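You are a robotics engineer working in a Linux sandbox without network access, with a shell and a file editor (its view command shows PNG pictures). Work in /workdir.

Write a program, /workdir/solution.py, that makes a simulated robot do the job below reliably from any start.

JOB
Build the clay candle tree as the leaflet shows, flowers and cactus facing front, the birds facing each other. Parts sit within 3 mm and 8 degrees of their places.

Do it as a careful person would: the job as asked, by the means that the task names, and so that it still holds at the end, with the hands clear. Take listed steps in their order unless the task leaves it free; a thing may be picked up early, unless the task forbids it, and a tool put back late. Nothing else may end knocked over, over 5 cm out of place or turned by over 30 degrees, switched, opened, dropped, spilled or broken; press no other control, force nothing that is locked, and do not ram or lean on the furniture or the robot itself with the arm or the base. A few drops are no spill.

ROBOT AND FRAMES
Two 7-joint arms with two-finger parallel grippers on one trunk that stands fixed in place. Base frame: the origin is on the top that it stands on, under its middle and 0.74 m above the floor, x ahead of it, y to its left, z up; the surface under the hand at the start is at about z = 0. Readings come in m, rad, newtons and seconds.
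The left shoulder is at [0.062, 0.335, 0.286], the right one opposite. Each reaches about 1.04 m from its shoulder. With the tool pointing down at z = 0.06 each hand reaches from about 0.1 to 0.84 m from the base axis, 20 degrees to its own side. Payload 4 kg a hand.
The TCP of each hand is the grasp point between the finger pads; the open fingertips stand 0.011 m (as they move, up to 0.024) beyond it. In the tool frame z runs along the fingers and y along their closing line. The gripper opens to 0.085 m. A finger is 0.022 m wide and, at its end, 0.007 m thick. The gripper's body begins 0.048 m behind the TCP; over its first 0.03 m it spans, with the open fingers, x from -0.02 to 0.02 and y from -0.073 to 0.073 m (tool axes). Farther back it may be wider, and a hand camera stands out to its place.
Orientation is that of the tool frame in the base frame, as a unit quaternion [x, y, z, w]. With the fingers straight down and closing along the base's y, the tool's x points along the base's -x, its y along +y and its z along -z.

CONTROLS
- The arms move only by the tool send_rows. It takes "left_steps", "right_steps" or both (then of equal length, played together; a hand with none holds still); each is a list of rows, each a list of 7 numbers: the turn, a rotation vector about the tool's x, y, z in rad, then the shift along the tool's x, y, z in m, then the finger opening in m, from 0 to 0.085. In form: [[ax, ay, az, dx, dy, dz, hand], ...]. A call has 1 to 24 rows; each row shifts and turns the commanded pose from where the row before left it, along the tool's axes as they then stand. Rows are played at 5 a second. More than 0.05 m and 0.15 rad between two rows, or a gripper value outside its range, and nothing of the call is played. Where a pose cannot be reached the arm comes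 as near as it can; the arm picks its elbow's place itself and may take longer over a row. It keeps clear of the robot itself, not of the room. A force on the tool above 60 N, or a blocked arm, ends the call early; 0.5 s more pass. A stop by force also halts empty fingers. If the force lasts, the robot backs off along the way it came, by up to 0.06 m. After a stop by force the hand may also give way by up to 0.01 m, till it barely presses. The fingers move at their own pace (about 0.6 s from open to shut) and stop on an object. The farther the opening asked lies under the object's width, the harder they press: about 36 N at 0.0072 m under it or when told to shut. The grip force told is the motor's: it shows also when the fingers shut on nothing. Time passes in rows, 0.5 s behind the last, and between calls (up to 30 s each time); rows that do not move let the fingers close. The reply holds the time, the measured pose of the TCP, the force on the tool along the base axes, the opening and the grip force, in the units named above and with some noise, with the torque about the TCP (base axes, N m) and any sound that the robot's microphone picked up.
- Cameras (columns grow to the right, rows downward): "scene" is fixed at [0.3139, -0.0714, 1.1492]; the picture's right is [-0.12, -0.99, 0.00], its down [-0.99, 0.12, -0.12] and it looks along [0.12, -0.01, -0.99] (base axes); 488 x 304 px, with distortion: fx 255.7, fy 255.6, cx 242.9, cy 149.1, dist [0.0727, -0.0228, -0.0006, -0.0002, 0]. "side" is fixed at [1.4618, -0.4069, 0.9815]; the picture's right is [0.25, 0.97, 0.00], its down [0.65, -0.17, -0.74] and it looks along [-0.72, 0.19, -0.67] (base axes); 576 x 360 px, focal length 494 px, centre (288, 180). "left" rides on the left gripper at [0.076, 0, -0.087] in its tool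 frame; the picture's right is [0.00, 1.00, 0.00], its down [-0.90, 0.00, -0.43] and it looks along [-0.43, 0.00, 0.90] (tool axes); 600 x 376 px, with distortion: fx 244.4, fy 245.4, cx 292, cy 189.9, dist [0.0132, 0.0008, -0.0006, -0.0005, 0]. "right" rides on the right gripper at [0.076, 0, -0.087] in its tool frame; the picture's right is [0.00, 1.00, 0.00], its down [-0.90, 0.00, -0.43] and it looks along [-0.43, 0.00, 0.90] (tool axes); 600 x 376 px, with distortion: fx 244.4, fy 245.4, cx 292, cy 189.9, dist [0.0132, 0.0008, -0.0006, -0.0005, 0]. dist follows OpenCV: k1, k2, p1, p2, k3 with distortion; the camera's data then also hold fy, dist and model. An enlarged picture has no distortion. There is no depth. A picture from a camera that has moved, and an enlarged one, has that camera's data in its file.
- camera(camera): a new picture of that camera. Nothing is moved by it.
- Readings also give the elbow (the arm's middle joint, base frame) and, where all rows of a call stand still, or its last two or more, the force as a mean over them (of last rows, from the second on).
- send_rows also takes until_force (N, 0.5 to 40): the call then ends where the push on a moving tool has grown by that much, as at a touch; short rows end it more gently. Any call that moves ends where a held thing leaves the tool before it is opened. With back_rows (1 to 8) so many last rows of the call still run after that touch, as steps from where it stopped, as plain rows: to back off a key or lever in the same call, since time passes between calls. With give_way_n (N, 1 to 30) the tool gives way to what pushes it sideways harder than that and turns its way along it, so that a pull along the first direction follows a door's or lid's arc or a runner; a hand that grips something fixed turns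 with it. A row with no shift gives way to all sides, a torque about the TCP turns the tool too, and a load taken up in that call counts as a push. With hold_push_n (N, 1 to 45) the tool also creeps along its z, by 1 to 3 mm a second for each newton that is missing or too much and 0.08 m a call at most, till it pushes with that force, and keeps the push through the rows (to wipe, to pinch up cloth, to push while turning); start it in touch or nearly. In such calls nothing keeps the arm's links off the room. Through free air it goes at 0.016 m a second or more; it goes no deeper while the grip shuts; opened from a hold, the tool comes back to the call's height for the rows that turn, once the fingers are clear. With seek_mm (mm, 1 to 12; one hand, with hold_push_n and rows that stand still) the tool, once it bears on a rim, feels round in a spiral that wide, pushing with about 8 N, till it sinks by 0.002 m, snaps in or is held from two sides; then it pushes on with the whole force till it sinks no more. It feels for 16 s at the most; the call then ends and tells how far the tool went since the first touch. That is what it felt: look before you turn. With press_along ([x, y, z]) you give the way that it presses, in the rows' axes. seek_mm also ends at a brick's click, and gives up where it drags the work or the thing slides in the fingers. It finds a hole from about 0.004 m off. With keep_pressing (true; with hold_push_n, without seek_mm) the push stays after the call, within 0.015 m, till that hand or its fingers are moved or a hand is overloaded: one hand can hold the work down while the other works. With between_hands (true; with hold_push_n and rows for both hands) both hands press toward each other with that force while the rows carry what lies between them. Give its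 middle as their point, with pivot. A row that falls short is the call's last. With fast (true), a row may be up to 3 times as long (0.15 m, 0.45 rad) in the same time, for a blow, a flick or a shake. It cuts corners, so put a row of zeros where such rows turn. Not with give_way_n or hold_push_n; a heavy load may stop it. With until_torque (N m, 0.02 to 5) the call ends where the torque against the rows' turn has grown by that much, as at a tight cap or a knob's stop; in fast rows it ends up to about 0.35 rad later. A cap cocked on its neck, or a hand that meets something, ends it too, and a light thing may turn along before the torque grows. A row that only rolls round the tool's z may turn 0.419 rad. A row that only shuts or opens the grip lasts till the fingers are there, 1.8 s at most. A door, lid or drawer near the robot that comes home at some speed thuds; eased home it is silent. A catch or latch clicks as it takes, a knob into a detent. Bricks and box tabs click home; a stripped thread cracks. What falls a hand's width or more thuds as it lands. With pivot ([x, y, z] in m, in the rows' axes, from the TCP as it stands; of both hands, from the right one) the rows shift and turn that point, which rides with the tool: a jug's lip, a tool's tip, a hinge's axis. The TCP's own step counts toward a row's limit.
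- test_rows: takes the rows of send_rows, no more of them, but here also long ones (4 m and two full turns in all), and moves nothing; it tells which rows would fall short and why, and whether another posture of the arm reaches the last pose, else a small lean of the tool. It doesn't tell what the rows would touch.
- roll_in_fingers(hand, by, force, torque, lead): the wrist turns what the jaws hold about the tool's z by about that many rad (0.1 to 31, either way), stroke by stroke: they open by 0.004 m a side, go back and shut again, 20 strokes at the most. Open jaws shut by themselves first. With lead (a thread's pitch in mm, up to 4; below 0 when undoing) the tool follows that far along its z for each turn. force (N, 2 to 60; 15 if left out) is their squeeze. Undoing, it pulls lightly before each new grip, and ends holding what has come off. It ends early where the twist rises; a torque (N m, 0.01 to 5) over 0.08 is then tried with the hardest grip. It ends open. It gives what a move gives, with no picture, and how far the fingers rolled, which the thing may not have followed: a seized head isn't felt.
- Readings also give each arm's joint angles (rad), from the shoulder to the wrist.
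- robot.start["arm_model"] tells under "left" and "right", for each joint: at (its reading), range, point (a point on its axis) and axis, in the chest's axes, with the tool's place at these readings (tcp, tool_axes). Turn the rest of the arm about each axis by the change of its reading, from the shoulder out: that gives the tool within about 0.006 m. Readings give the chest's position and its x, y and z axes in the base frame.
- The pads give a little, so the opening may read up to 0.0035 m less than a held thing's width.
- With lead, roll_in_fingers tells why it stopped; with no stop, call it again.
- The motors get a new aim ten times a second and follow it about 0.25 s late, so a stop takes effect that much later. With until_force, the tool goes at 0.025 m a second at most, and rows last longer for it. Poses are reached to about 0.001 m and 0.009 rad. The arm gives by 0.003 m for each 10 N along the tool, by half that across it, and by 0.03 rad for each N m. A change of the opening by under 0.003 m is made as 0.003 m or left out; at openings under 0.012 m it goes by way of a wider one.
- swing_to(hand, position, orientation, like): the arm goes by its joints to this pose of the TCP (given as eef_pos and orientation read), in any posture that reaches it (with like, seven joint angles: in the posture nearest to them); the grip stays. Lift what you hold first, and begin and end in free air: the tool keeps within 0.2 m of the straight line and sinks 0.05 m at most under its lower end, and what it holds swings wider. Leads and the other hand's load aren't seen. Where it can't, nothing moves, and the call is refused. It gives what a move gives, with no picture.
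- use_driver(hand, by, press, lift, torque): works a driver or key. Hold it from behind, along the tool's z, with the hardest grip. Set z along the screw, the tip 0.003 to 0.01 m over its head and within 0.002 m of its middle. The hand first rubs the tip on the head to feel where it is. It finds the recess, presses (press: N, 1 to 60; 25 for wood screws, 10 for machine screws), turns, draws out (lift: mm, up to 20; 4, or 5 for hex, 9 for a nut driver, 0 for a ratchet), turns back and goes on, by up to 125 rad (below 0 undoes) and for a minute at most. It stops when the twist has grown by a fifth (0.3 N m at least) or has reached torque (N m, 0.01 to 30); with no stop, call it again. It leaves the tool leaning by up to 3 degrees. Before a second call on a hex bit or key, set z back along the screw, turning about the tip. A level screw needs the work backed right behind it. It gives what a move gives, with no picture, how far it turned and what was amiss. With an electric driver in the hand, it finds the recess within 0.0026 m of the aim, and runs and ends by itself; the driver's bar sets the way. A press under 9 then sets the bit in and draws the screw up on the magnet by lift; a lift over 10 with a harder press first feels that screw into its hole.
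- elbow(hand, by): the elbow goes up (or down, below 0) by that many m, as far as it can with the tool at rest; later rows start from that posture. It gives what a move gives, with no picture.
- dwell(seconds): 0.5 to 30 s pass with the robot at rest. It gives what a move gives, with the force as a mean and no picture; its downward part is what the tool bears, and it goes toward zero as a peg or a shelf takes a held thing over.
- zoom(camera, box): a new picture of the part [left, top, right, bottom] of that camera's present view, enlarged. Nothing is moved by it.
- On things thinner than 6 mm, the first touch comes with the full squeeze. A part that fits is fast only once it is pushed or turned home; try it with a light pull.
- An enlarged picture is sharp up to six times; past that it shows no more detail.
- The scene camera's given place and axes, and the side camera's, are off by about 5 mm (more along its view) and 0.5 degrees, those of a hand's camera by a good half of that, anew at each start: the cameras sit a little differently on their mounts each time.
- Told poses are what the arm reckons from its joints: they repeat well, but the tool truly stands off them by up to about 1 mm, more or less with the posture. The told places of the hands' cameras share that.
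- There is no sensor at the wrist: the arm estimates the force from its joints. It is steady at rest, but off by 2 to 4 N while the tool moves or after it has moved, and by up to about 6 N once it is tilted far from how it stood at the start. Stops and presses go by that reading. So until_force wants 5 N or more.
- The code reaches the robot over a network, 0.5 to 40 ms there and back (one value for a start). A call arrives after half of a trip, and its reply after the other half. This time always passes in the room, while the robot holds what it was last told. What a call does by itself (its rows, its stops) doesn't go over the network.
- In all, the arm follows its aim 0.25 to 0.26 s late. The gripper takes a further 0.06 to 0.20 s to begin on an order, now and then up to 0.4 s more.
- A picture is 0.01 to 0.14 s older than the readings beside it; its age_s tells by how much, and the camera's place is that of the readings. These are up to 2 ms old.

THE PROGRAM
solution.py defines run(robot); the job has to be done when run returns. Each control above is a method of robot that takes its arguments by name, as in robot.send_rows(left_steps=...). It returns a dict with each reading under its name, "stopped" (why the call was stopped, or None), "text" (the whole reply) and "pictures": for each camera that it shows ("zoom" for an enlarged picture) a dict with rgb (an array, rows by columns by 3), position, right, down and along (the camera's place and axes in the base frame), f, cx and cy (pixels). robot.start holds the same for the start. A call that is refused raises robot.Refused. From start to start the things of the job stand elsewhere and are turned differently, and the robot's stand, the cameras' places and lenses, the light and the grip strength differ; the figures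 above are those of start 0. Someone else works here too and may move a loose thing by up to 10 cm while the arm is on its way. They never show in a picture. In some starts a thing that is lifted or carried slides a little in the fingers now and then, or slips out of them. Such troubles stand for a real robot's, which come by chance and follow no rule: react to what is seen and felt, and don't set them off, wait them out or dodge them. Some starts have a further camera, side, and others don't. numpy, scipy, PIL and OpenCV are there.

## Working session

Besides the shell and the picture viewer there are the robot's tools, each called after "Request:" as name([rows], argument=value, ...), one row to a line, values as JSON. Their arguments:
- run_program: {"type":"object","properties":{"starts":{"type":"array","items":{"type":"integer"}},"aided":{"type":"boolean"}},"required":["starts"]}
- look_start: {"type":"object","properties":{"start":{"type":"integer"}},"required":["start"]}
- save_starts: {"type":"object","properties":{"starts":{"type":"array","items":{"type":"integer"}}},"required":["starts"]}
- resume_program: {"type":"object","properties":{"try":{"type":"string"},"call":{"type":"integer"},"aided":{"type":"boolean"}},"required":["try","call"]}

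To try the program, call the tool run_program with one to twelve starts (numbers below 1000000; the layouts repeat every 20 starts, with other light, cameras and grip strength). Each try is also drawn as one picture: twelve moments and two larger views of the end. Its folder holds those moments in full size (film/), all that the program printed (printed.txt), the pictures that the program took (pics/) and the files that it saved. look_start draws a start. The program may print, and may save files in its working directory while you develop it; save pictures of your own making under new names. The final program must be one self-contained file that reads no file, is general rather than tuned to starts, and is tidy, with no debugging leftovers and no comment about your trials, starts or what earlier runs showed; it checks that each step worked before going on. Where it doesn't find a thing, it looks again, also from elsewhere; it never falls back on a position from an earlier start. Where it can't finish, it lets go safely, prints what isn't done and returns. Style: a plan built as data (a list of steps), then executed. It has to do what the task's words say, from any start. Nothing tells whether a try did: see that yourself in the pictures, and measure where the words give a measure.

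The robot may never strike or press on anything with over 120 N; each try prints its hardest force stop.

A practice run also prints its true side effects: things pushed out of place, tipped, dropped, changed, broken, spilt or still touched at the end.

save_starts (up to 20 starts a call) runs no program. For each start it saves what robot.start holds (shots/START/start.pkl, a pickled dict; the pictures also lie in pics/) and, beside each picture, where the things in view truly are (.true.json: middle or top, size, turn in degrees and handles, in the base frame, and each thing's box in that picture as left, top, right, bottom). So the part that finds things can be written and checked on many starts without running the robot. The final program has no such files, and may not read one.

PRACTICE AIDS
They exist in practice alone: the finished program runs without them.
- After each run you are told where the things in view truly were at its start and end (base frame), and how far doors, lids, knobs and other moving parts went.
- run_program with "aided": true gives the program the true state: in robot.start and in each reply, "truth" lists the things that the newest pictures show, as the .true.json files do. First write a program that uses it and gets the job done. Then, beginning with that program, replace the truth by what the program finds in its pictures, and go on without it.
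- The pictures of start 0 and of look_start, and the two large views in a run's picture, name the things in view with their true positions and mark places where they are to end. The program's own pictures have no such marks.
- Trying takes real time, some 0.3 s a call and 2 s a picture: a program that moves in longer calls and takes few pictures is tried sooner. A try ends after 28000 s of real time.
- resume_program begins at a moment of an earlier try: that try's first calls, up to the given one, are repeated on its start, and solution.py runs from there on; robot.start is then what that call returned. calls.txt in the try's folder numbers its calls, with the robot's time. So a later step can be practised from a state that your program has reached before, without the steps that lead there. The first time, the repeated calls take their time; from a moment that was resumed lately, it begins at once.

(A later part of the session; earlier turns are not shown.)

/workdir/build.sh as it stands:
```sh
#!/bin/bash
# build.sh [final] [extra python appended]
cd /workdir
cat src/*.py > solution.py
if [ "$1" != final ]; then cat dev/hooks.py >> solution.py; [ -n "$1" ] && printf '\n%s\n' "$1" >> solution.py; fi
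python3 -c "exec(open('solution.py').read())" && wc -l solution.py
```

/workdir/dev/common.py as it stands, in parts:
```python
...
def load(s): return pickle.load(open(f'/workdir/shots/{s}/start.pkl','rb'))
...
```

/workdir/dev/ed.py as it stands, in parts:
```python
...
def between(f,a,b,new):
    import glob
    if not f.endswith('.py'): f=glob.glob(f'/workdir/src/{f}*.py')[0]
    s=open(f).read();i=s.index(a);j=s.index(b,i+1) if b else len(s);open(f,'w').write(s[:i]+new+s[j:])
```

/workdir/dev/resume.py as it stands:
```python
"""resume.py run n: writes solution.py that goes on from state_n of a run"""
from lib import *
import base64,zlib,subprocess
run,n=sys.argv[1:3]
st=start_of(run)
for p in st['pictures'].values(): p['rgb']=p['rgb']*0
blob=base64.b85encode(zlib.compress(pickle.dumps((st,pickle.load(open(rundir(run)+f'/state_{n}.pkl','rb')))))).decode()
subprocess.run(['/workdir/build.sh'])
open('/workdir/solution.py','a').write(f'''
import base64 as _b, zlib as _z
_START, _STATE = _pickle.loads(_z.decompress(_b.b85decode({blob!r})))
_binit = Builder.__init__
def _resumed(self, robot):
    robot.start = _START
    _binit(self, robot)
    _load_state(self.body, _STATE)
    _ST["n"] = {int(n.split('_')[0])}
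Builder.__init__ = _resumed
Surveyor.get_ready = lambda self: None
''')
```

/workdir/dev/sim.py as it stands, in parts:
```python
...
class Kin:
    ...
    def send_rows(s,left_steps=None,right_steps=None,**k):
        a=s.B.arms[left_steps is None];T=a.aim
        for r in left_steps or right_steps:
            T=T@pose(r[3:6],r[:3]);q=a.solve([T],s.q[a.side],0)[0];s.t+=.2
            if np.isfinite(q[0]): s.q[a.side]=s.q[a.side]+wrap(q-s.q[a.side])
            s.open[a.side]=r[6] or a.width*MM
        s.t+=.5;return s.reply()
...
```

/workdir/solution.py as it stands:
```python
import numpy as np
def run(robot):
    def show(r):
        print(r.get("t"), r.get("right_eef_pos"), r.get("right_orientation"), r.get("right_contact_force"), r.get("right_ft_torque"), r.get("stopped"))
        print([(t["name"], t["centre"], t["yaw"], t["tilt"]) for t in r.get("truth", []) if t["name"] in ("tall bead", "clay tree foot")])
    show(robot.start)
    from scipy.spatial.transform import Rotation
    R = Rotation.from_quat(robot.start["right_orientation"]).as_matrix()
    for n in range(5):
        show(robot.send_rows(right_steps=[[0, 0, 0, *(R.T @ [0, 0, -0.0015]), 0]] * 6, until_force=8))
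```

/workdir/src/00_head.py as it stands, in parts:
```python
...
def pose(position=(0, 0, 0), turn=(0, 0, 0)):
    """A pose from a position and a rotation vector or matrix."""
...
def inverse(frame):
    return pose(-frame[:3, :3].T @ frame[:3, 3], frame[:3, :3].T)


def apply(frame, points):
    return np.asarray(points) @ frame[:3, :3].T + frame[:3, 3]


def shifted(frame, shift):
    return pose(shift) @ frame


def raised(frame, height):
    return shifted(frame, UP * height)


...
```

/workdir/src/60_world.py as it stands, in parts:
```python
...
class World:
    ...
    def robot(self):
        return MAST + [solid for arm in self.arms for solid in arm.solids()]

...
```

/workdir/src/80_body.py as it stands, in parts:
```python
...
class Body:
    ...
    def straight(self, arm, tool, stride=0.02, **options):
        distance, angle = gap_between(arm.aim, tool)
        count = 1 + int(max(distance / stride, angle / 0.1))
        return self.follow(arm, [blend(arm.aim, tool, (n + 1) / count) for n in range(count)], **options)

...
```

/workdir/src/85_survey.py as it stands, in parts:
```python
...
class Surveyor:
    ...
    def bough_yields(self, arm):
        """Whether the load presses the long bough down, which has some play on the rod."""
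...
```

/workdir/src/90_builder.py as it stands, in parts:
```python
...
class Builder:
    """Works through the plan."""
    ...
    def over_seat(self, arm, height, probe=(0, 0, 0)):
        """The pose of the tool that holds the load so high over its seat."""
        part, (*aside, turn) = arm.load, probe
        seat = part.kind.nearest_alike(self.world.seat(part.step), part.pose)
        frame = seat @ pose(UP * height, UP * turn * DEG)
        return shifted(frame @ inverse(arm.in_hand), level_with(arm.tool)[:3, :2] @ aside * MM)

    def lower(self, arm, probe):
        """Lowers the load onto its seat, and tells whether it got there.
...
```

```bash
cd /workdir; cat > /tmp/p6.py <<'E'
import sys;sys.path.insert(0,'/workdir/dev'); from ed import *
between('90','    def lower(self, arm, probe):','    def seat_load','''    def lower(self, arm, probe):
        """Lowers the load onto its seat, and tells whether it got there.

        Where it binds, the hand goes on down from where the pin or the rod has led it. Far out on
        the long bough it may press only lightly, or the tree would tip.
        """
        part, depth = arm.load, arm.load.step.depth * MM
        seat = self.world.seat(part.step)
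        far_out = np.linalg.norm((seat - self.world.built["foot"].pose)[:2, 3]) > 0.12
        home, height = self.over_seat(arm, 0, probe), depth
        for _ in range(8):
            entering = depth - height < 0.02 < depth - 0.01
            goal = raised(home, depth - 0.024 if entering else DROP)
            stride = 1.5 * MM if depth - height < 0.02 else 4 * MM
            stopped = self.body.straight(arm, goal, stride, until_force=5 if far_out else 8)
            before, height = height, apply(inverse(seat), part.pose[:3, 3])[2]
            if height < 4 * MM:
                return not (far_out and self.eyes.bough_yields(arm))
            if stopped and (height > depth - 6 * MM or before - height < 1.5 * MM):
                break
            if stopped:
                home = shifted(home, (arm.tool - home)[:3, 3] * (1, 1, 0))
        return False

''')
E
./py /tmp/p6.py; cd dev; ../py resume.py 24.102 286; cat >> ../solution.py <<'E'
_offs = {"tall bead": (-2.6, 0, 0), "short bough": (0, 2.6, 0), "short bead": (2.0, -2.0, 0), "top cup": (1.2, 0, 0)}
_sl = Builder.seat_load
def _seat(self, arm):
    global ROD_PROBES, PIN_PROBES
    if arm.load.step.name not in _offs:
        raise KeyError("enough") if arm.load.step.name == "left cup" else None
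    return _sl(self, arm)
def _seat(self, arm):
    name = arm.load.step.name
    if name == "top cup":
        raise KeyError("enough")
    ROD_PROBES[0] = _offs.get(name, (0, 0, 0))
    PIN_PROBES[0] = (1.3, 0, 0) if name == "left bird" else (0, 1.3, 0)
    return _sl(self, arm)
Builder.seat_load = _seat
E
```

```text
2631 solution.py
```

Request:
resume_program(try="024_start102", call=286, aided=true)

```text
start 102: the program ran to its end; ended at 648 s after 128 calls; force stops 0; side effects: tree cup1 is still touched; picture: runs/027_start102/film.png
truly, at the start (base frame, m): clay tree foot middle [0.299, -0.157, 0.103], turned -83.0 degrees; long bough middle [0.459, -0.088, 0.028], turned 138.0 degrees; tall bead middle [0.498, -0.242, 0.021], turned -145.0 degrees; short bough middle [0.749, -0.297, 0.025], turned 177.0 degrees; short bead middle [0.151, 0.277, 0.011], turned -14.0 degrees; clay cactus middle [0.328, 0.07, 0.029], turned 107.0 degrees; clay pineapple middle [0.115, 0.046, 0.027], turned -18.0 degrees; clay pineapple middle [0.023, 0.1, 0.027], turned -146.0 degrees; yellow clay flower middle [0.587, -0.238, 0.025], turned 135.0 degrees; yellow clay flower middle [0.08, -0.035, 0.025], turned 166.0 degrees; pink clay flower middle [0.416, -0.268, 0.025], turned 166.0 degrees; pink clay flower middle [0.287, 0.045, 0.025], turned 142.0 degrees; clay bird middle [0.591, -0.324, 0.023], turned 118.0 degrees; clay bird middle [0.196, 0.142, 0.023], turned 129.0 degrees; candle cup middle [0.386, -0.356, 0.018], turned -63.0 degrees; candle cup middle [0.113, -0.235, 0.018], turned -180.0 degrees
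truly, at the end (base frame, m): clay tree foot middle [0.299, -0.157, 0.103], turned -83.0 degrees; long bough middle [0.299, -0.156, 0.104], turned 97.0 degrees; tall bead middle [0.299, -0.156, 0.123], turned -83.0 degrees; short bough middle [0.299, -0.157, 0.169], turned -83.0 degrees; short bead middle [0.3, -0.157, 0.181], turned -84.0 degrees; clay cactus middle [0.239, -0.165, 0.052], turned 97.0 degrees; clay pineapple middle [0.251, -0.119, 0.05], turned 18.0 degrees; clay pineapple middle [0.262, -0.205, 0.05], turned 159.0 degrees; yellow clay flower middle [0.291, -0.101, 0.122], turned -83.0 degrees; yellow clay flower middle [0.306, -0.212, 0.122], turned -81.0 degrees; pink clay flower middle [0.311, -0.257, 0.128], turned 98.0 degrees; pink clay flower middle [0.285, -0.055, 0.128], turned 98.0 degrees; clay bird middle [0.308, -0.232, 0.203], turned 97.0 degrees; clay bird middle [0.29, -0.083, 0.203], turned -82.0 degrees; candle cup middle [0.386, -0.356, 0.018], turned -63.0 degrees; candle cup middle [0.299, -0.156, 0.266], turned -157.0 degrees
Traceback (most recent call last):
  File "solution.py", line 2583, in run
    _run(proxy)
    ~~~~^^^^^^^
  File "solution.py", line 2395, in run
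    builder.work()
    ~~~~~~~~~~~~^^
  File "solution.py", line 2376, in work
    if self.attempt(self.add, step):
       ~~~~~~~~~~~~^^^^^^^^^^^^^^^^
  File "solution.py", line 2574, in _attempt
    return _attempt0(self, guarded, *arguments)
  File "solution.py", line 2347, in attempt
    action(*arguments)
    ~~~~~~^^^^^^^^^^^^
  File "solution.py", line 2570, in guarded
    action(*a)
    ~~~~~~^^^^
  File "solution.py", line 2477, in new
    out = old(self, *a, **k)
  File "solution.py", line 2301, in add
    return self.place(self.pick(part, goal), step)
           ~~~~~~~~~~^^^^^^^^^^^^^^^^^^^^^^^^^^^^^
  File "solution.py", line 2477, in new
    out = old(self, *a, **k)
  File "solution.py", line 2279, in place
    self.seat_load(arm)
    ~~~~~~~~~~~~~~^^^^^
  File "solution.py", line 2653, in _seat
    raise KeyError("enough")
KeyError: 'enough'
```

```bash
cd /workdir; awk '/fit foot 2|fit short bough 2/{p=1} /PLACED/{print;p=0} p' runs/027_start102/log.txt | grep -E "until|lowered|PLACED|SETB" | cut -c1-150
```

```text
 304  484.1   straight r 25.6 err [0.5,-2.3,-0.4] [-0.4,-0.2,0.1] F [0.7,-6.,3.] {'until_force': 8}
 305  488.7   straight r 78.4 err [0.7,-2.6,0.5] [-0.1,-0.2,-0.1] F [2.1,-3.8,3.1] {'until_force': 8}
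 305  488.7   lowered True (-2.6, 0, 0) height 0.9
 309  492.4 PLACED tall bead true [0.4,0.2,-0.] yaw 0.4 tilt 0 base [0.,-0.3,1.2] yaw 0.0 tilt 0
 330  523.7   straight r 25.8 err [2.4,1.,2.4] [0.1,-0.7,-0.1] F [4.2,-2.1,3.9] {'until_force': 8}
 331  526.0   straight r 39.2 err [2.5,0.4,11.7] [-0.1,-0.3,-0.1] F [0.6,-1.,1.1] {'until_force': 8}
 332  527.1   straight r 11.7 err [0.,0.1,0.4] [0.,-0.4,-0.1] F [1.3,-0.9,2.9] {'until_force': 8}
 332  527.1   lowered True (0, 2.6, 0) height 0.7
 336  530.0 PLACED short bough true [-0.4,1.5,-0.3] yaw -0.6 tilt 0 base [0.1,0.3,0.6] yaw -0.5 tilt 0
 353  555.7   straight r 26.0 err [-0.7,1.8,-0.5] [0.4,0.,-0.1] F [-0.8,4.1,4.1] {'until_force': 8}
 354  556.8   straight r 10.4 err [-0.7,1.9,-0.1] [0.2,0.,-0.] F [-2.8,2.3,7.3] {'until_force': 8}
 354  556.8   lowered True (2.0, -2.0, 0) height 0.2
 358  560.0 PLACED short bead true [0.9,1.5,-0.4] yaw -0.1 tilt 0 base [0.7,1.1,0.9] yaw -0.2 tilt 0
 375  582.1   straight r 15.1 err [0.2,-0.3,0.5] [0.1,0.,-0.] F [-1.6,0.2,1.1] {'until_force': 8}
 375  582.1   lowered True (1.3, 0, 0) height 0.8
 379  585.2 PLACED left bird true [0.2,1.3,0.] yaw 0.5 tilt 0 base [0.4,0.5,0.1] yaw 0.6 tilt 0
 396  613.4   straight r 14.1 err [-0.1,1.,0.7] [0.,0.3,0.2] F [-0.5,-0.1,4.] {'until_force': 8}
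 396  613.4   lowered True (0, 1.3, 0) height 1.0
 400  616.1 PLACED right bird true [0.2,-1.1,-0.2] yaw 0.5 tilt 0 base [0.3,-0.3,0.5] yaw -0.6 tilt 0
```

```bash
cd /workdir; cat > solution.py <<'E'
import numpy as np
from scipy.spatial.transform import Rotation
def run(robot):
    r = robot.start
    R = Rotation.from_quat(r["right_orientation"]).as_matrix()
    aim = np.array(r["right_eef_pos"]); depth = 0.103
    home = aim - (0, 0, depth + 0.002); height = depth
    for _ in range(8):
        entering = depth - height < 0.02
        goal = home + (0, 0, depth - 0.024 if entering else 0.0003)
        n = 1 + int(np.linalg.norm(goal - aim) / (0.0015 if entering else 0.004))
        r = robot.send_rows(right_steps=[[0, 0, 0, *(R.T @ (goal - aim) / n), 0]] * min(n, 24), until_force=8)
        tool = np.array(r["right_eef_pos"]); before, height = height, tool[2] - home[2]
        aim = tool if r["stopped"] else goal
        print(r["t"], tool, round(height * 1000, 1), r["right_contact_force"], bool(r["stopped"]), [(t["centre"], t["yaw"], t["tilt"]) for t in r["truth"] if t["name"] in ("tall bead", "clay tree foot")])
        if height < 0.004: break
        if r["stopped"]:
            home[:2] = tool[:2]
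E
```

```text
(no output)
```

Request:
resume_program(try="023_start102", call=260, aided=true)

```text
start 102: the program ran to its end; ended at 432 s after 3 calls; force stops 0; side effects: tree tall is still touched; picture: runs/028_start102/film.png
truly, at the start (base frame, m): clay tree foot middle [0.299, -0.157, 0.103], turned -83.0 degrees; long bough middle [0.459, -0.088, 0.028], turned 138.0 degrees; tall bead middle [0.498, -0.242, 0.021], turned -145.0 degrees; short bough middle [0.749, -0.297, 0.025], turned 177.0 degrees; short bead middle [0.151, 0.277, 0.011], turned -14.0 degrees; clay cactus middle [0.328, 0.07, 0.029], turned 107.0 degrees; clay pineapple middle [0.115, 0.046, 0.027], turned -18.0 degrees; clay pineapple middle [0.023, 0.1, 0.027], turned -146.0 degrees; yellow clay flower middle [0.587, -0.238, 0.025], turned 135.0 degrees; yellow clay flower middle [0.08, -0.035, 0.025], turned 166.0 degrees; pink clay flower middle [0.416, -0.268, 0.025], turned 166.0 degrees; pink clay flower middle [0.287, 0.045, 0.025], turned 142.0 degrees; clay bird middle [0.591, -0.324, 0.023], turned 118.0 degrees; clay bird middle [0.196, 0.142, 0.023], turned 129.0 degrees; candle cup middle [0.386, -0.356, 0.018], turned -63.0 degrees; candle cup middle [0.113, -0.235, 0.018], turned -180.0 degrees
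truly, at the end (base frame, m): clay tree foot middle [0.299, -0.157, 0.103], turned -83.0 degrees; long bough middle [0.299, -0.157, 0.104], turned 97.0 degrees; tall bead middle [0.299, -0.157, 0.124], turned -81.0 degrees; short bough middle [0.749, -0.297, 0.025], turned 177.0 degrees; short bead middle [0.151, 0.277, 0.011], turned -14.0 degrees; clay cactus middle [0.239, -0.165, 0.052], turned 97.0 degrees; clay pineapple middle [0.251, -0.119, 0.05], turned 18.0 degrees; clay pineapple middle [0.262, -0.205, 0.05], turned 158.0 degrees; yellow clay flower middle [0.292, -0.101, 0.122], turned -84.0 degrees; yellow clay flower middle [0.306, -0.213, 0.122], turned -80.0 degrees; pink clay flower middle [0.312, -0.259, 0.128], turned 97.0 degrees; pink clay flower middle [0.286, -0.056, 0.128], turned 97.0 degrees; clay bird middle [0.591, -0.324, 0.023], turned 118.0 degrees; clay bird middle [0.196, 0.142, 0.023], turned 129.0 degrees; candle cup middle [0.386, -0.356, 0.018], turned -63.0 degrees; candle cup middle [0.113, -0.235, 0.018], turned -180.0 degrees
425.3 [ 0.2931 -0.1542  0.2327] 86.7 [2.1, -3.1, 3.4] True [([0.299, -0.157, 0.103], -83.0, 0), ([0.299, -0.157, 0.209], -81.0, 2)]
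427.0 [ 0.2931 -0.1541  0.2266] 80.6 [4.7, -2.8, 5.5] False [([0.299, -0.157, 0.103], -83.0, 0), ([0.299, -0.157, 0.202], -81.0, 2)]
431.5 [ 0.2933 -0.1543  0.1478] 1.8 [3.6, -1.1, 4.1] False [([0.299, -0.157, 0.103], -83.0, 0), ([0.299, -0.157, 0.124], -81.0, 1)]
```

```bash
cd /workdir && ./build.sh final && ./py dev/lint.py; wc -l solution.py; ls runs | tail -20
```

```text
2400 solution.py
undefined []
unused ['run']
unread attrs []
unknown attrs ['astype']
long 0 lines 2400
2400 solution.py
020_start99
021_start91
022_start84
023_start100
023_start101
023_start102
023_start103
023_start104
023_start105
023_start106
023_start107
023_start108
023_start109
023_start110
023_start111
024_start102
025_start102
026_start102
027_start102
028_start102
```

```bash
cd /workdir && cp solution.py dev/final_v2.txt && diff dev/final_v1.txt dev/final_v2.txt
```

```text
2216c2216,2217
<         Far out on the long bough it may press only lightly, or the tree would tip.
---
>         Where it binds, the hand goes on down from where the pin or the rod has led it. Far out on
>         the long bough it may press only lightly, or the tree would tip.
2221,2222c2222,2223
<         height = depth
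<         for _ in range(5):
---
>         home, height = self.over_seat(arm, 0, probe), depth
>         for _ in range(8):
2224c2225
<             goal = self.over_seat(arm, depth - 0.024 if entering else DROP, probe)
---
>             goal = raised(home, depth - 0.024 if entering else DROP)
2230c2231
<             if stopped and (height > depth - 6 * MM or before - height < 2.5 * MM):
---
>             if stopped and (height > depth - 6 * MM or before - height < 1.5 * MM):
2231a2233,2234
>             if stopped:
>                 home = shifted(home, (arm.tool - home)[:3, 3] * (1, 1, 0))
2387c2390
<             self.body.park(arm, 0.05, np.array([part.middle() for part in self.world.built.values()]))
---
>             self.body.park(arm, 0.12, np.array([part.middle() for part in self.world.built.values()]))
```

Request:
run_program(starts=[112,113,114,115,116,117,118,119,120,121,122,123])

```text
start 112: the program ran to its end; ended at 910 s after 560 calls; force stops 0; side effects: none; picture: runs/029_start112/film.png
truly, at the start (base frame, m): clay tree foot middle [0.261, -0.289, 0.103], turned 156.0 degrees; long bough middle [-0.052, -0.38, 0.028], turned -96.0 degrees; tall bead middle [0.264, -0.018, 0.021], turned -160.0 degrees; short bough middle [-0.016, 0.184, 0.025], turned -108.0 degrees; short bead middle [0.022, -0.617, 0.011], turned -112.0 degrees; clay cactus middle [0.017, -0.506, 0.029], turned -70.0 degrees; clay pineapple middle [-0.003, -0.698, 0.027], turned 62.0 degrees; clay pineapple middle [0.281, -0.551, 0.027], turned -159.0 degrees; yellow clay flower middle [0.022, -0.144, 0.025], turned 141.0 degrees; yellow clay flower middle [0.208, -0.502, 0.025], turned -123.0 degrees; pink clay flower middle [0.136, -0.027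, 0.025], turned -117.0 degrees; pink clay flower middle [0.094, -0.407, 0.025], turned -143.0 degrees; clay bird middle [0.121, 0.086, 0.023], turned -89.0 degrees; clay bird middle [0.184, -0.565, 0.023], turned 91.0 degrees; candle cup middle [0.247, 0.198, 0.018], turned -153.0 degrees; candle cup middle [0.044, -0.231, 0.018], turned 164.0 degrees
truly, at the end (base frame, m): clay tree foot middle [0.261, -0.289, 0.103], turned 156.0 degrees; long bough middle [0.261, -0.289, 0.104], turned -24.0 degrees; tall bead middle [0.261, -0.289, 0.123], turned 155.0 degrees; short bough middle [0.261, -0.29, 0.169], turned 157.0 degrees; short bead middle [0.261, -0.289, 0.181], turned -114.0 degrees; clay cactus middle [0.286, -0.234, 0.052], turned -26.0 degrees; clay pineapple middle [0.24, -0.232, 0.05], turned 144.0 degrees; clay pineapple middle [0.318, -0.267, 0.05], turned -170.0 degrees; yellow clay flower middle [0.21, -0.267, 0.122], turned 155.0 degrees; yellow clay flower middle [0.312, -0.311, 0.122], turned -22.0 degrees; pink clay flower middle [0.168, -0.248, 0.128], turned -25.0 degrees; pink clay flower middle [0.354, -0.33, 0.128], turned -23.0 degrees; clay bird middle [0.192, -0.26, 0.203], turned -23.0 degrees; clay bird middle [0.331, -0.319, 0.203], turned 158.0 degrees; candle cup middle [0.122, -0.228, 0.138], turned -102.0 degrees; candle cup middle [0.261, -0.289, 0.21], turned 169.0 degrees
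the candle tree is built

start 113: the program ran to its end; ended at 732 s after 485 calls; force stops 0; side effects: none; picture: runs/029_start113/film.png
truly, at the start (base frame, m): clay tree foot middle [0.285, -0.171, 0.103], turned -45.0 degrees; long bough middle [0.515, -0.029, 0.028], turned 136.0 degrees; tall bead middle [0.37, -0.052, 0.021], turned 59.0 degrees; short bough middle [0.789, -0.432, 0.025], turned 2.0 degrees; short bead middle [0.524, -0.157, 0.011], turned 87.0 degrees; clay cactus middle [0.243, 0.158, 0.029], turned -106.0 degrees; clay pineapple middle [0.108, -0.031, 0.027], turned 27.0 degrees; clay pineapple middle [0.283, 0.015, 0.027], turned -43.0 degrees; yellow clay flower middle [0.616, -0.226, 0.025], turned 125.0 degrees; yellow clay flower middle [0.205, 0.039, 0.025], turned 157.0 degrees; pink clay flower middle [0.567, -0.242, 0.025], turned 122.0 degrees; pink clay flower middle [0.192, -0.038, 0.025], turned 114.0 degrees; clay bird middle [0.47, -0.344, 0.023], turned 152.0 degrees; clay bird middle [0.159, 0.096, 0.023], turned 134.0 degrees; candle cup middle [0.567, -0.471, 0.018], turned -60.0 degrees; candle cup middle [0.43, -0.238, 0.018], turned -37.0 degrees
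truly, at the end (base frame, m): clay tree foot middle [0.285, -0.171, 0.103], turned -45.0 degrees; long bough middle [0.285, -0.171, 0.104], turned 135.0 degrees; tall bead middle [0.285, -0.171, 0.123], turned 45.0 degrees; short bough middle [0.285, -0.17, 0.169], turned 135.0 degrees; short bead middle [0.285, -0.171, 0.181], turned 135.0 degrees; clay cactus middle [0.241, -0.214, 0.052], turned 133.0 degrees; clay pineapple middle [0.224, -0.17, 0.05], turned 118.0 degrees; clay pineapple middle [0.285, -0.232, 0.05], turned 3.0 degrees; yellow clay flower middle [0.324, -0.211, 0.122], turned 135.0 degrees; yellow clay flower middle [0.245, -0.131, 0.122], turned 134.0 degrees; pink clay flower middle [0.357, -0.243, 0.128], turned 134.0 degrees; pink clay flower middle [0.214, -0.099, 0.128], turned 134.0 degrees; clay bird middle [0.338, -0.224, 0.203], turned 135.0 degrees; clay bird middle [0.233, -0.117, 0.203], turned -46.0 degrees; candle cup middle [0.391, -0.279, 0.138], turned -16.0 degrees; candle cup middle [0.285, -0.171, 0.21], turned -6.0 degrees
the candle tree is built

start 114: the program ran to its end; ended at 828 s after 507 calls; force stops 0; side effects: none; picture: runs/029_start114/film.png
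truly, at the start (base frame, m): clay tree foot middle [0.333, -0.139, 0.103], turned -50.0 degrees; long bough middle [0.431, 0.041, 0.028], turned 138.0 degrees; tall bead middle [0.463, -0.347, 0.021], turned 100.0 degrees; short bough middle [0.656, -0.317, 0.025], turned -132.0 degrees; short bead middle [0.096, -0.003, 0.011], turned -5.0 degrees; clay cactus middle [0.193, 0.05, 0.029], turned -161.0 degrees; clay pineapple middle [0.23, 0.124, 0.027], turned 34.0 degrees; clay pineapple middle [-0.114, 0.269, 0.027], turned -36.0 degrees; yellow clay flower middle [0.458, -0.193, 0.025], turned -17.0 degrees; yellow clay flower middle [0.275, 0.087, 0.025], turned 156.0 degrees; pink clay flower middle [0.425, -0.286, 0.025], turned 143.0 degrees; pink clay flower middle [0.103, 0.111, 0.025], turned 151.0 degrees; clay bird middle [0.606, -0.226, 0.023], turned 147.0 degrees; clay bird middle [0.075, 0.189, 0.023], turned -97.0 degrees; candle cup middle [0.129, -0.205, 0.018], turned 48.0 degrees; candle cup middle [-0.083, 0.073, 0.018], turned 0.0 degrees
truly, at the end (base frame, m): clay tree foot middle [0.333, -0.139, 0.103], turned -50.0 degrees; long bough middle [0.333, -0.139, 0.104], turned 130.0 degrees; tall bead middle [0.333, -0.139, 0.123], turned 130.0 degrees; short bough middle [0.333, -0.139, 0.169], turned -50.0 degrees; short bead middle [0.333, -0.139, 0.181], turned 40.0 degrees; clay cactus middle [0.286, -0.177, 0.052], turned 131.0 degrees; clay pineapple middle [0.273, -0.133, 0.05], turned 104.0 degrees; clay pineapple middle [0.327, -0.199, 0.05], turned 138.0 degrees; yellow clay flower middle [0.369, -0.181, 0.122], turned -50.0 degrees; yellow clay flower middle [0.297, -0.095, 0.122], turned 130.0 degrees; pink clay flower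 middle [0.398, -0.216, 0.128], turned 133.0 degrees; pink clay flower middle [0.268, -0.061, 0.128], turned 130.0 degrees; clay bird middle [0.381, -0.197, 0.203], turned 129.0 degrees; clay bird middle [0.285, -0.081, 0.203], turned -50.0 degrees; candle cup middle [0.333, -0.139, 0.21], turned 71.0 degrees; candle cup middle [0.236, -0.022, 0.138], turned -63.0 degrees
setback: the cup is not where it was
the candle tree is built

start 115: the program ran to its end; ended at 742 s after 486 calls; force stops 0; side effects: none; picture: runs/029_start115/film.png
truly, at the start (base frame, m): clay tree foot middle [0.217, -0.137, 0.103], turned 35.0 degrees; long bough middle [0.401, -0.001, 0.028], turned -35.0 degrees; tall bead middle [0.706, -0.365, 0.021], turned -25.0 degrees; short bough middle [0.354, -0.328, 0.025], turned -40.0 degrees; short bead middle [0.276, 0.0, 0.011], turned 21.0 degrees; clay cactus middle [0.168, 0.135, 0.029], turned 157.0 degrees; clay pineapple middle [0.162, 0.298, 0.027], turned -19.0 degrees; clay pineapple middle [0.186, 0.195, 0.027], turned -38.0 degrees; yellow clay flower middle [0.532, -0.159, 0.025], turned 116.0 degrees; yellow clay flower middle [0.105, -0.033, 0.025], turned 20.0 degrees; pink clay flower middle [0.469, -0.186, 0.025], turned 166.0 degrees; pink clay flower middle [0.185, 0.06, 0.025], turned -106.0 degrees; clay bird middle [0.501, -0.368, 0.023], turned 149.0 degrees; clay bird middle [0.061, 0.109, 0.023], turned 98.0 degrees; candle cup middle [0.649, -0.324, 0.018], turned -137.0 degrees; candle cup middle [0.039, -0.105, 0.018], turned -3.0 degrees
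truly, at the end (base frame, m): clay tree foot middle [0.217, -0.137, 0.103], turned 35.0 degrees; long bough middle [0.217, -0.137, 0.104], turned 35.0 degrees; tall bead middle [0.217, -0.137, 0.123], turned -53.0 degrees; short bough middle [0.217, -0.136, 0.169], turned 34.0 degrees; short bead middle [0.217, -0.137, 0.181], turned 35.0 degrees; clay cactus middle [0.252, -0.187, 0.052], turned -143.0 degrees; clay pineapple middle [0.277, -0.147, 0.05], turned 31.0 degrees; clay pineapple middle [0.207, -0.196, 0.05], turned -32.0 degrees; yellow clay flower middle [0.263, -0.105, 0.122], turned 36.0 degrees; yellow clay flower middle [0.171, -0.169, 0.122], turned 38.0 degrees; pink clay flower middle [0.3, -0.078, 0.128], turned -146.0 degrees; pink clay flower middle [0.134, -0.196, 0.128], turned -145.0 degrees; clay bird middle [0.279, -0.094, 0.203], turned -145.0 degrees; clay bird middle [0.155, -0.179, 0.203], turned 35.0 degrees; candle cup middle [0.342, -0.05, 0.138], turned -88.0 degrees; candle cup middle [0.217, -0.137, 0.21], turned -43.0 degrees
the candle tree is built

start 116: the program ran to its end; ended at 730 s after 491 calls; force stops 0; side effects: none; picture: runs/029_start116/film.png
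truly, at the start (base frame, m): clay tree foot middle [0.374, -0.201, 0.103], turned -128.0 degrees; long bough middle [0.469, -0.036, 0.028], turned 136.0 degrees; tall bead middle [0.496, -0.458, 0.021], turned 166.0 degrees; short bough middle [0.671, -0.263, 0.025], turned 142.0 degrees; short bead middle [0.518, -0.004, 0.011], turned -52.0 degrees; clay cactus middle [0.143, 0.104, 0.029], turned 113.0 degrees; clay pineapple middle [0.116, 0.215, 0.027], turned 57.0 degrees; clay pineapple middle [0.424, -0.076, 0.027], turned 22.0 degrees; yellow clay flower middle [0.449, -0.326, 0.025], turned 134.0 degrees; yellow clay flower middle [0.216, 0.023, 0.025], turned 63.0 degrees; pink clay flower middle [0.51, -0.246, 0.025], turned 145.0 degrees; pink clay flower middle [0.313, 0.019, 0.025], turned 111.0 degrees; clay bird middle [0.539, -0.392, 0.023], turned 25.0 degrees; clay bird middle [0.153, -0.034, 0.023], turned 109.0 degrees; candle cup middle [0.387, -0.403, 0.018], turned -6.0 degrees; candle cup middle [0.233, -0.082, 0.018], turned 179.0 degrees
truly, at the end (base frame, m): clay tree foot middle [0.374, -0.201, 0.103], turned -128.0 degrees; long bough middle [0.374, -0.201, 0.104], turned 51.0 degrees; tall bead middle [0.375, -0.201, 0.123], turned -129.0 degrees; short bough middle [0.374, -0.201, 0.169], turned -128.0 degrees; short bead middle [0.374, -0.201, 0.181], turned -38.0 degrees; clay cactus middle [0.326, -0.163, 0.052], turned -129.0 degrees; clay pineapple middle [0.313, -0.208, 0.05], turned -71.0 degrees; clay pineapple middle [0.367, -0.141, 0.05], turned 14.0 degrees; yellow clay flower middle [0.41, -0.158, 0.122], turned -128.0 degrees; yellow clay flower middle [0.339, -0.245, 0.122], turned 50.0 degrees; pink clay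 flower middle [0.438, -0.122, 0.128], turned -128.0 degrees; pink clay flower middle [0.31, -0.281, 0.128], turned 50.0 degrees; clay bird middle [0.327, -0.26, 0.203], turned 52.0 degrees; clay bird middle [0.421, -0.142, 0.203], turned -129.0 degrees; candle cup middle [0.279, -0.32, 0.138], turned -13.0 degrees; candle cup middle [0.374, -0.201, 0.21], turned -131.0 degrees
the candle tree is built

start 117: the program ran to its end; ended at 761 s after 502 calls; force stops 0; side effects: none; picture: runs/029_start117/film.png
truly, at the start (base frame, m): clay tree foot middle [0.32, -0.22, 0.103], turned 135.0 degrees; long bough middle [0.476, -0.062, 0.028], turned -65.0 degrees; tall bead middle [0.668, -0.425, 0.021], turned -83.0 degrees; short bough middle [0.707, -0.301, 0.025], turned -31.0 degrees; short bead middle [0.296, -0.065, 0.011], turned 27.0 degrees; clay cactus middle [0.288, 0.078, 0.029], turned -47.0 degrees; clay pineapple middle [-0.027, 0.12, 0.027], turned -44.0 degrees; clay pineapple middle [0.179, 0.294, 0.027], turned -40.0 degrees; yellow clay flower middle [0.539, -0.278, 0.025], turned 88.0 degrees; yellow clay flower middle [0.12, -0.042, 0.025], turned 158.0 degrees; pink clay flower middle [0.471, -0.251, 0.025], turned 115.0 degrees; pink clay flower middle [0.225, 0.046, 0.025], turned 135.0 degrees; clay bird middle [0.633, -0.353, 0.023], turned 126.0 degrees; clay bird middle [0.137, 0.125, 0.023], turned 14.0 degrees; candle cup middle [0.428, -0.289, 0.018], turned -138.0 degrees; candle cup middle [0.174, -0.161, 0.018], turned -94.0 degrees
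truly, at the end (base frame, m): clay tree foot middle [0.32, -0.22, 0.103], turned 135.0 degrees; long bough middle [0.32, -0.219, 0.104], turned -46.0 degrees; tall bead middle [0.32, -0.219, 0.123], turned -46.0 degrees; short bough middle [0.32, -0.22, 0.169], turned -46.0 degrees; short bead middle [0.32, -0.22, 0.181], turned 44.0 degrees; clay cactus middle [0.364, -0.177, 0.052], turned -46.0 degrees; clay pineapple middle [0.382, -0.22, 0.05], turned -89.0 degrees; clay pineapple middle [0.321, -0.159, 0.05], turned -25.0 degrees; yellow clay flower middle [0.359, -0.259, 0.122], turned 134.0 degrees; yellow clay flower middle [0.282, -0.179, 0.122], turned 132.0 degrees; pink clay flower middle [0.391, -0.292, 0.128], turned 134.0 degrees; pink clay flower middle [0.25, -0.146, 0.128], turned 134.0 degrees; clay bird middle [0.372, -0.273, 0.203], turned 134.0 degrees; clay bird middle [0.267, -0.166, 0.203], turned -46.0 degrees; candle cup middle [0.32, -0.22, 0.21], turned -124.0 degrees; candle cup middle [0.215, -0.11, 0.138], turned -80.0 degrees
the candle tree is built

start 118: the program ran to its end; ended at 838 s after 528 calls; force stops 0; side effects: none; picture: runs/029_start118/film.png
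truly, at the start (base frame, m): clay tree foot middle [0.246, -0.258, 0.103], turned -83.0 degrees; long bough middle [0.43, -0.255, 0.028], turned 90.0 degrees; tall bead middle [0.242, -0.397, 0.021], turned -50.0 degrees; short bough middle [0.281, -0.77, 0.025], turned 86.0 degrees; short bead middle [0.352, -0.419, 0.011], turned 135.0 degrees; clay cactus middle [0.379, -0.016, 0.029], turned 98.0 degrees; clay pineapple middle [0.415, 0.097, 0.027], turned -100.0 degrees; clay pineapple middle [0.245, 0.038, 0.027], turned 85.0 degrees; yellow clay flower middle [0.315, -0.487, 0.025], turned 97.0 degrees; yellow clay flower middle [0.149, 0.032, 0.025], turned 81.0 degrees; pink clay flower middle [0.164, -0.385, 0.025], turned 86.0 degrees; pink clay flower middle [0.301, -0.083, 0.025], turned 107.0 degrees; clay bird middle [0.332, -0.54, 0.023], turned 9.0 degrees; clay bird middle [0.329, 0.079, 0.023], turned 63.0 degrees; candle cup middle [0.147, -0.454, 0.018], turned -158.0 degrees; candle cup middle [0.165, -0.063, 0.018], turned -141.0 degrees
truly, at the end (base frame, m): clay tree foot middle [0.246, -0.258, 0.103], turned -83.0 degrees; long bough middle [0.246, -0.258, 0.104], turned 97.0 degrees; tall bead middle [0.246, -0.258, 0.123], turned -83.0 degrees; short bough middle [0.246, -0.258, 0.169], turned 97.0 degrees; short bead middle [0.246, -0.258, 0.181], turned -173.0 degrees; clay cactus middle [0.186, -0.266, 0.052], turned -85.0 degrees; clay pineapple middle [0.209, -0.306, 0.05], turned -144.0 degrees; clay pineapple middle [0.198, -0.221, 0.05], turned 124.0 degrees; yellow clay flower middle [0.253, -0.314, 0.122], turned 97.0 degrees; yellow clay flower middle [0.238, -0.203, 0.122], turned 96.0 degrees; pink clay flower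 middle [0.258, -0.359, 0.128], turned 95.0 degrees; pink clay flower middle [0.233, -0.157, 0.128], turned 97.0 degrees; clay bird middle [0.255, -0.332, 0.203], turned 96.0 degrees; clay bird middle [0.238, -0.184, 0.203], turned -83.0 degrees; candle cup middle [0.265, -0.409, 0.138], turned -178.0 degrees; candle cup middle [0.246, -0.258, 0.21], turned -150.0 degrees
the candle tree is built

start 119: the program ran to its end; ended at 845 s after 543 calls; force stops 0; side effects: none; picture: runs/029_start119/film.png
truly, at the start (base frame, m): clay tree foot middle [0.222, -0.132, 0.103], turned -129.0 degrees; long bough middle [0.441, 0.049, 0.028], turned 136.0 degrees; tall bead middle [0.368, -0.25, 0.021], turned 8.0 degrees; short bough middle [0.641, -0.197, 0.025], turned 177.0 degrees; short bead middle [0.34, 0.005, 0.011], turned -8.0 degrees; clay cactus middle [0.256, 0.163, 0.029], turned 131.0 degrees; clay pineapple middle [0.128, 0.241, 0.027], turned -23.0 degrees; yellow clay flower middle [0.521, -0.11, 0.025], turned 171.0 degrees; yellow clay flower middle [0.086, -0.058, 0.025], turned -167.0 degrees; pink clay flower middle [0.41, -0.127, 0.025], turned 125.0 degrees; pink clay flower middle [0.29, 0.193, 0.025], turned 117.0 degrees; clay bird middle [0.52, -0.28, 0.023], turned 130.0 degrees; clay bird middle [0.111, 0.19, 0.023], turned -55.0 degrees; candle cup middle [0.601, -0.338, 0.018], turned -135.0 degrees; candle cup middle [0.149, 0.024, 0.018], turned -167.0 degrees; candle cup middle [0.522, -0.388, 0.018], turned 109.0 degrees
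truly, at the end (base frame, m): clay tree foot middle [0.222, -0.132, 0.103], turned -129.0 degrees; long bough middle [0.222, -0.132, 0.104], turned 52.0 degrees; tall bead middle [0.222, -0.132, 0.123], turned -38.0 degrees; short bough middle [0.222, -0.132, 0.169], turned -129.0 degrees; short bead middle [0.222, -0.132, 0.181], turned -39.0 degrees; clay cactus middle [0.175, -0.094, 0.052], turned -130.0 degrees; clay pineapple middle [0.162, -0.138, 0.05], turned 103.0 degrees; clay pineapple middle [0.217, -0.071, 0.05], turned 41.0 degrees; yellow clay flower middle [0.188, -0.176, 0.122], turned -130.0 degrees; yellow clay flower middle [0.257, -0.089, 0.122], turned -127.0 degrees; pink clay flower middle [0.286, -0.052, 0.128], turned 51.0 degrees; pink clay flower middle [0.159, -0.213, 0.128], turned -129.0 degrees; clay bird middle [0.269, -0.074, 0.203], turned -128.0 degrees; clay bird middle [0.175, -0.19, 0.203], turned 50.0 degrees; candle cup middle [0.128, -0.252, 0.138], turned -99.0 degrees; candle cup middle [0.222, -0.132, 0.21], turned -177.0 degrees
setback: there is no way to take the bird
the candle tree is built

start 120: the program ran to its end; ended at 741 s after 487 calls; force stops 0; side effects: none; picture: runs/029_start120/film.png
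truly, at the start (base frame, m): clay tree foot middle [0.457, -0.233, 0.103], turned -11.0 degrees; long bough middle [0.514, -0.045, 0.028], turned 138.0 degrees; tall bead middle [0.282, -0.127, 0.021], turned -33.0 degrees; short bough middle [0.725, -0.265, 0.025], turned -6.0 degrees; short bead middle [0.201, 0.195, 0.011], turned 56.0 degrees; clay cactus middle [0.273, 0.12, 0.029], turned -148.0 degrees; clay pineapple middle [0.337, 0.039, 0.027], turned 133.0 degrees; clay pineapple middle [0.164, 0.296, 0.027], turned 115.0 degrees; yellow clay flower middle [0.637, -0.336, 0.025], turned 141.0 degrees; yellow clay flower middle [0.245, -0.061, 0.025], turned -73.0 degrees; pink clay flower middle [0.553, -0.349, 0.025], turned 130.0 degrees; pink clay flower middle [0.385, -0.019, 0.025], turned 121.0 degrees; clay bird middle [0.688, -0.374, 0.023], turned 147.0 degrees; clay bird middle [0.181, 0.049, 0.023], turned 90.0 degrees; candle cup middle [0.596, -0.436, 0.018], turned -108.0 degrees; candle cup middle [0.336, -0.068, 0.018], turned 116.0 degrees
truly, at the end (base frame, m): clay tree foot middle [0.457, -0.233, 0.103], turned -11.0 degrees; long bough middle [0.456, -0.233, 0.104], turned 170.0 degrees; tall bead middle [0.456, -0.233, 0.123], turned -10.0 degrees; short bough middle [0.456, -0.233, 0.169], turned -10.0 degrees; short bead middle [0.457, -0.232, 0.181], turned -10.0 degrees; clay cactus middle [0.446, -0.293, 0.052], turned 171.0 degrees; clay pineapple middle [0.407, -0.267, 0.05], turned 79.0 degrees; clay pineapple middle [0.492, -0.283, 0.05], turned 119.0 degrees; yellow clay flower middle [0.512, -0.242, 0.122], turned 170.0 degrees; yellow clay flower middle [0.401, -0.223, 0.122], turned -10.0 degrees; pink clay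 flower middle [0.557, -0.25, 0.128], turned 171.0 degrees; pink clay flower middle [0.356, -0.216, 0.128], turned 171.0 degrees; clay bird middle [0.53, -0.246, 0.203], turned 170.0 degrees; clay bird middle [0.382, -0.219, 0.203], turned -10.0 degrees; candle cup middle [0.606, -0.258, 0.138], turned -72.0 degrees; candle cup middle [0.457, -0.233, 0.21], turned 62.0 degrees
the candle tree is built

start 121: the program ran to its end; ended at 813 s after 525 calls; force stops 0; side effects: none; picture: runs/029_start121/film.png
truly, at the start (base frame, m): clay tree foot middle [0.355, -0.216, 0.103], turned 118.0 degrees; long bough middle [0.476, -0.009, 0.028], turned 139.0 degrees; tall bead middle [0.468, -0.426, 0.021], turned 76.0 degrees; short bough middle [0.662, -0.224, 0.025], turned 126.0 degrees; short bead middle [0.146, -0.166, 0.011], turned 161.0 degrees; clay cactus middle [0.314, 0.124, 0.029], turned 81.0 degrees; clay pineapple middle [0.292, 0.028, 0.027], turned -127.0 degrees; clay pineapple middle [0.212, 0.229, 0.027], turned 153.0 degrees; yellow clay flower middle [0.578, -0.295, 0.025], turned 141.0 degrees; yellow clay flower middle [0.16, -0.008, 0.025], turned -73.0 degrees; pink clay flower middle [0.508, -0.301, 0.025], turned 165.0 degrees; pink clay flower middle [0.24, -0.058, 0.025], turned 163.0 degrees; clay bird middle [0.631, -0.334, 0.023], turned 142.0 degrees; clay bird middle [0.135, 0.061, 0.023], turned 107.0 degrees; candle cup middle [0.43, -0.077, 0.018], turned 42.0 degrees; candle cup middle [0.311, -0.029, 0.018], turned 54.0 degrees
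truly, at the end (base frame, m): clay tree foot middle [0.355, -0.216, 0.103], turned 118.0 degrees; long bough middle [0.355, -0.216, 0.104], turned 118.0 degrees; tall bead middle [0.355, -0.216, 0.123], turned 115.0 degrees; short bough middle [0.355, -0.216, 0.169], turned 117.0 degrees; short bead middle [0.355, -0.216, 0.181], turned -154.0 degrees; clay cactus middle [0.409, -0.187, 0.052], turned 120.0 degrees; clay pineapple middle [0.414, -0.234, 0.05], turned 156.0 degrees; clay pineapple middle [0.373, -0.158, 0.05], turned 153.0 degrees; yellow clay flower middle [0.381, -0.265, 0.122], turned 119.0 degrees; yellow clay flower middle [0.329, -0.167, 0.122], turned -62.0 degrees; pink clay flower middle [0.403, -0.306, 0.128], turned 118.0 degrees; pink clay flower middle [0.308, -0.126, 0.128], turned 118.0 degrees; clay bird middle [0.39, -0.282, 0.203], turned 118.0 degrees; clay bird middle [0.321, -0.149, 0.203], turned -63.0 degrees; candle cup middle [0.355, -0.216, 0.21], turned 24.0 degrees; candle cup middle [0.284, -0.081, 0.138], turned 65.0 degrees
setback: there is no way to take the pink flower
setback: there is no way to take the pink flower
setback: there is no way to take the pink flower
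setback: there is no way to take the pink flower
the candle tree is built

start 122: the program ran to its end; ended at 845 s after 529 calls; force stops 0; side effects: none; picture: runs/029_start122/film.png
truly, at the start (base frame, m): clay tree foot middle [0.299, -0.157, 0.103], turned -83.0 degrees; long bough middle [0.459, -0.088, 0.028], turned 138.0 degrees; tall bead middle [0.498, -0.242, 0.021], turned -145.0 degrees; short bough middle [0.749, -0.297, 0.025], turned 177.0 degrees; short bead middle [0.151, 0.277, 0.011], turned -14.0 degrees; clay cactus middle [0.328, 0.07, 0.029], turned 107.0 degrees; clay pineapple middle [0.115, 0.046, 0.027], turned -18.0 degrees; clay pineapple middle [0.023, 0.1, 0.027], turned -146.0 degrees; yellow clay flower middle [0.587, -0.238, 0.025], turned 135.0 degrees; yellow clay flower middle [0.08, -0.035, 0.025], turned 166.0 degrees; pink clay flower middle [0.416, -0.268, 0.025], turned 166.0 degrees; pink clay flower middle [0.287, 0.045, 0.025], turned 142.0 degrees; clay bird middle [0.591, -0.324, 0.023], turned 118.0 degrees; clay bird middle [0.196, 0.142, 0.023], turned 129.0 degrees; candle cup middle [0.386, -0.356, 0.018], turned -63.0 degrees; candle cup middle [0.113, -0.235, 0.018], turned -180.0 degrees
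truly, at the end (base frame, m): clay tree foot middle [0.291, -0.077, 0.103], turned -83.0 degrees; long bough middle [0.292, -0.077, 0.104], turned 97.0 degrees; tall bead middle [0.291, -0.077, 0.123], turned -174.0 degrees; short bough middle [0.291, -0.077, 0.169], turned -84.0 degrees; short bead middle [0.292, -0.077, 0.181], turned 6.0 degrees; clay cactus middle [0.231, -0.085, 0.052], turned 95.0 degrees; clay pineapple middle [0.244, -0.04, 0.05], turned 18.0 degrees; clay pineapple middle [0.254, -0.125, 0.05], turned 160.0 degrees; yellow clay flower middle [0.285, -0.021, 0.122], turned -82.0 degrees; yellow clay flower middle [0.299, -0.133, 0.122], turned -82.0 degrees; pink clay flower middle [0.304, -0.179, 0.128], turned 97.0 degrees; pink clay flower middle [0.279, 0.024, 0.128], turned 96.0 degrees; clay bird middle [0.283, -0.003, 0.203], turned -84.0 degrees; clay bird middle [0.299, -0.152, 0.203], turned 96.0 degrees; candle cup middle [0.31, -0.228, 0.138], turned -41.0 degrees; candle cup middle [0.292, -0.077, 0.21], turned -157.0 degrees
the candle tree is built

start 123: the program ran to its end; ended at 712 s after 480 calls; force stops 0; side effects: none; picture: runs/029_start123/film.png
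truly, at the start (base frame, m): clay tree foot middle [0.299, -0.182, 0.103], turned 133.0 degrees; long bough middle [0.46, -0.034, 0.028], turned 143.0 degrees; tall bead middle [0.425, -0.249, 0.021], turned -118.0 degrees; short bough middle [0.691, -0.216, 0.025], turned 146.0 degrees; short bead middle [0.225, 0.241, 0.011], turned 114.0 degrees; clay cactus middle [0.226, 0.156, 0.029], turned 121.0 degrees; clay pineapple middle [0.164, 0.215, 0.027], turned -162.0 degrees; clay pineapple middle [0.407, -0.114, 0.027], turned -56.0 degrees; yellow clay flower middle [0.627, -0.256, 0.025], turned -110.0 degrees; yellow clay flower middle [0.093, -0.026, 0.025], turned 138.0 degrees; pink clay flower middle [0.432, -0.383, 0.025], turned 164.0 degrees; pink clay flower middle [0.13, 0.028, 0.025], turned 135.0 degrees; clay bird middle [0.651, -0.349, 0.023], turned 143.0 degrees; clay bird middle [0.159, 0.092, 0.023], turned 136.0 degrees; candle cup middle [0.723, -0.438, 0.018], turned -25.0 degrees; candle cup middle [0.163, -0.056, 0.018], turned 50.0 degrees
truly, at the end (base frame, m): clay tree foot middle [0.299, -0.182, 0.103], turned 133.0 degrees; long bough middle [0.299, -0.182, 0.104], turned 133.0 degrees; tall bead middle [0.299, -0.182, 0.123], turned -46.0 degrees; short bough middle [0.299, -0.182, 0.169], turned 133.0 degrees; short bead middle [0.299, -0.182, 0.181], turned 43.0 degrees; clay cactus middle [0.343, -0.14, 0.052], turned 133.0 degrees; clay pineapple middle [0.301, -0.121, 0.05], turned -136.0 degrees; clay pineapple middle [0.36, -0.184, 0.05], turned -72.0 degrees; yellow clay flower middle [0.337, -0.223, 0.122], turned -47.0 degrees; yellow clay flower middle [0.261, -0.142, 0.122], turned -47.0 degrees; pink clay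 flower middle [0.369, -0.256, 0.128], turned 133.0 degrees; pink clay flower middle [0.23, -0.108, 0.128], turned 133.0 degrees; clay bird middle [0.35, -0.237, 0.203], turned 133.0 degrees; clay bird middle [0.248, -0.127, 0.203], turned -47.0 degrees; candle cup middle [0.195, -0.072, 0.138], turned 48.0 degrees; candle cup middle [0.299, -0.182, 0.21], turned 34.0 degrees
the candle tree is built
```

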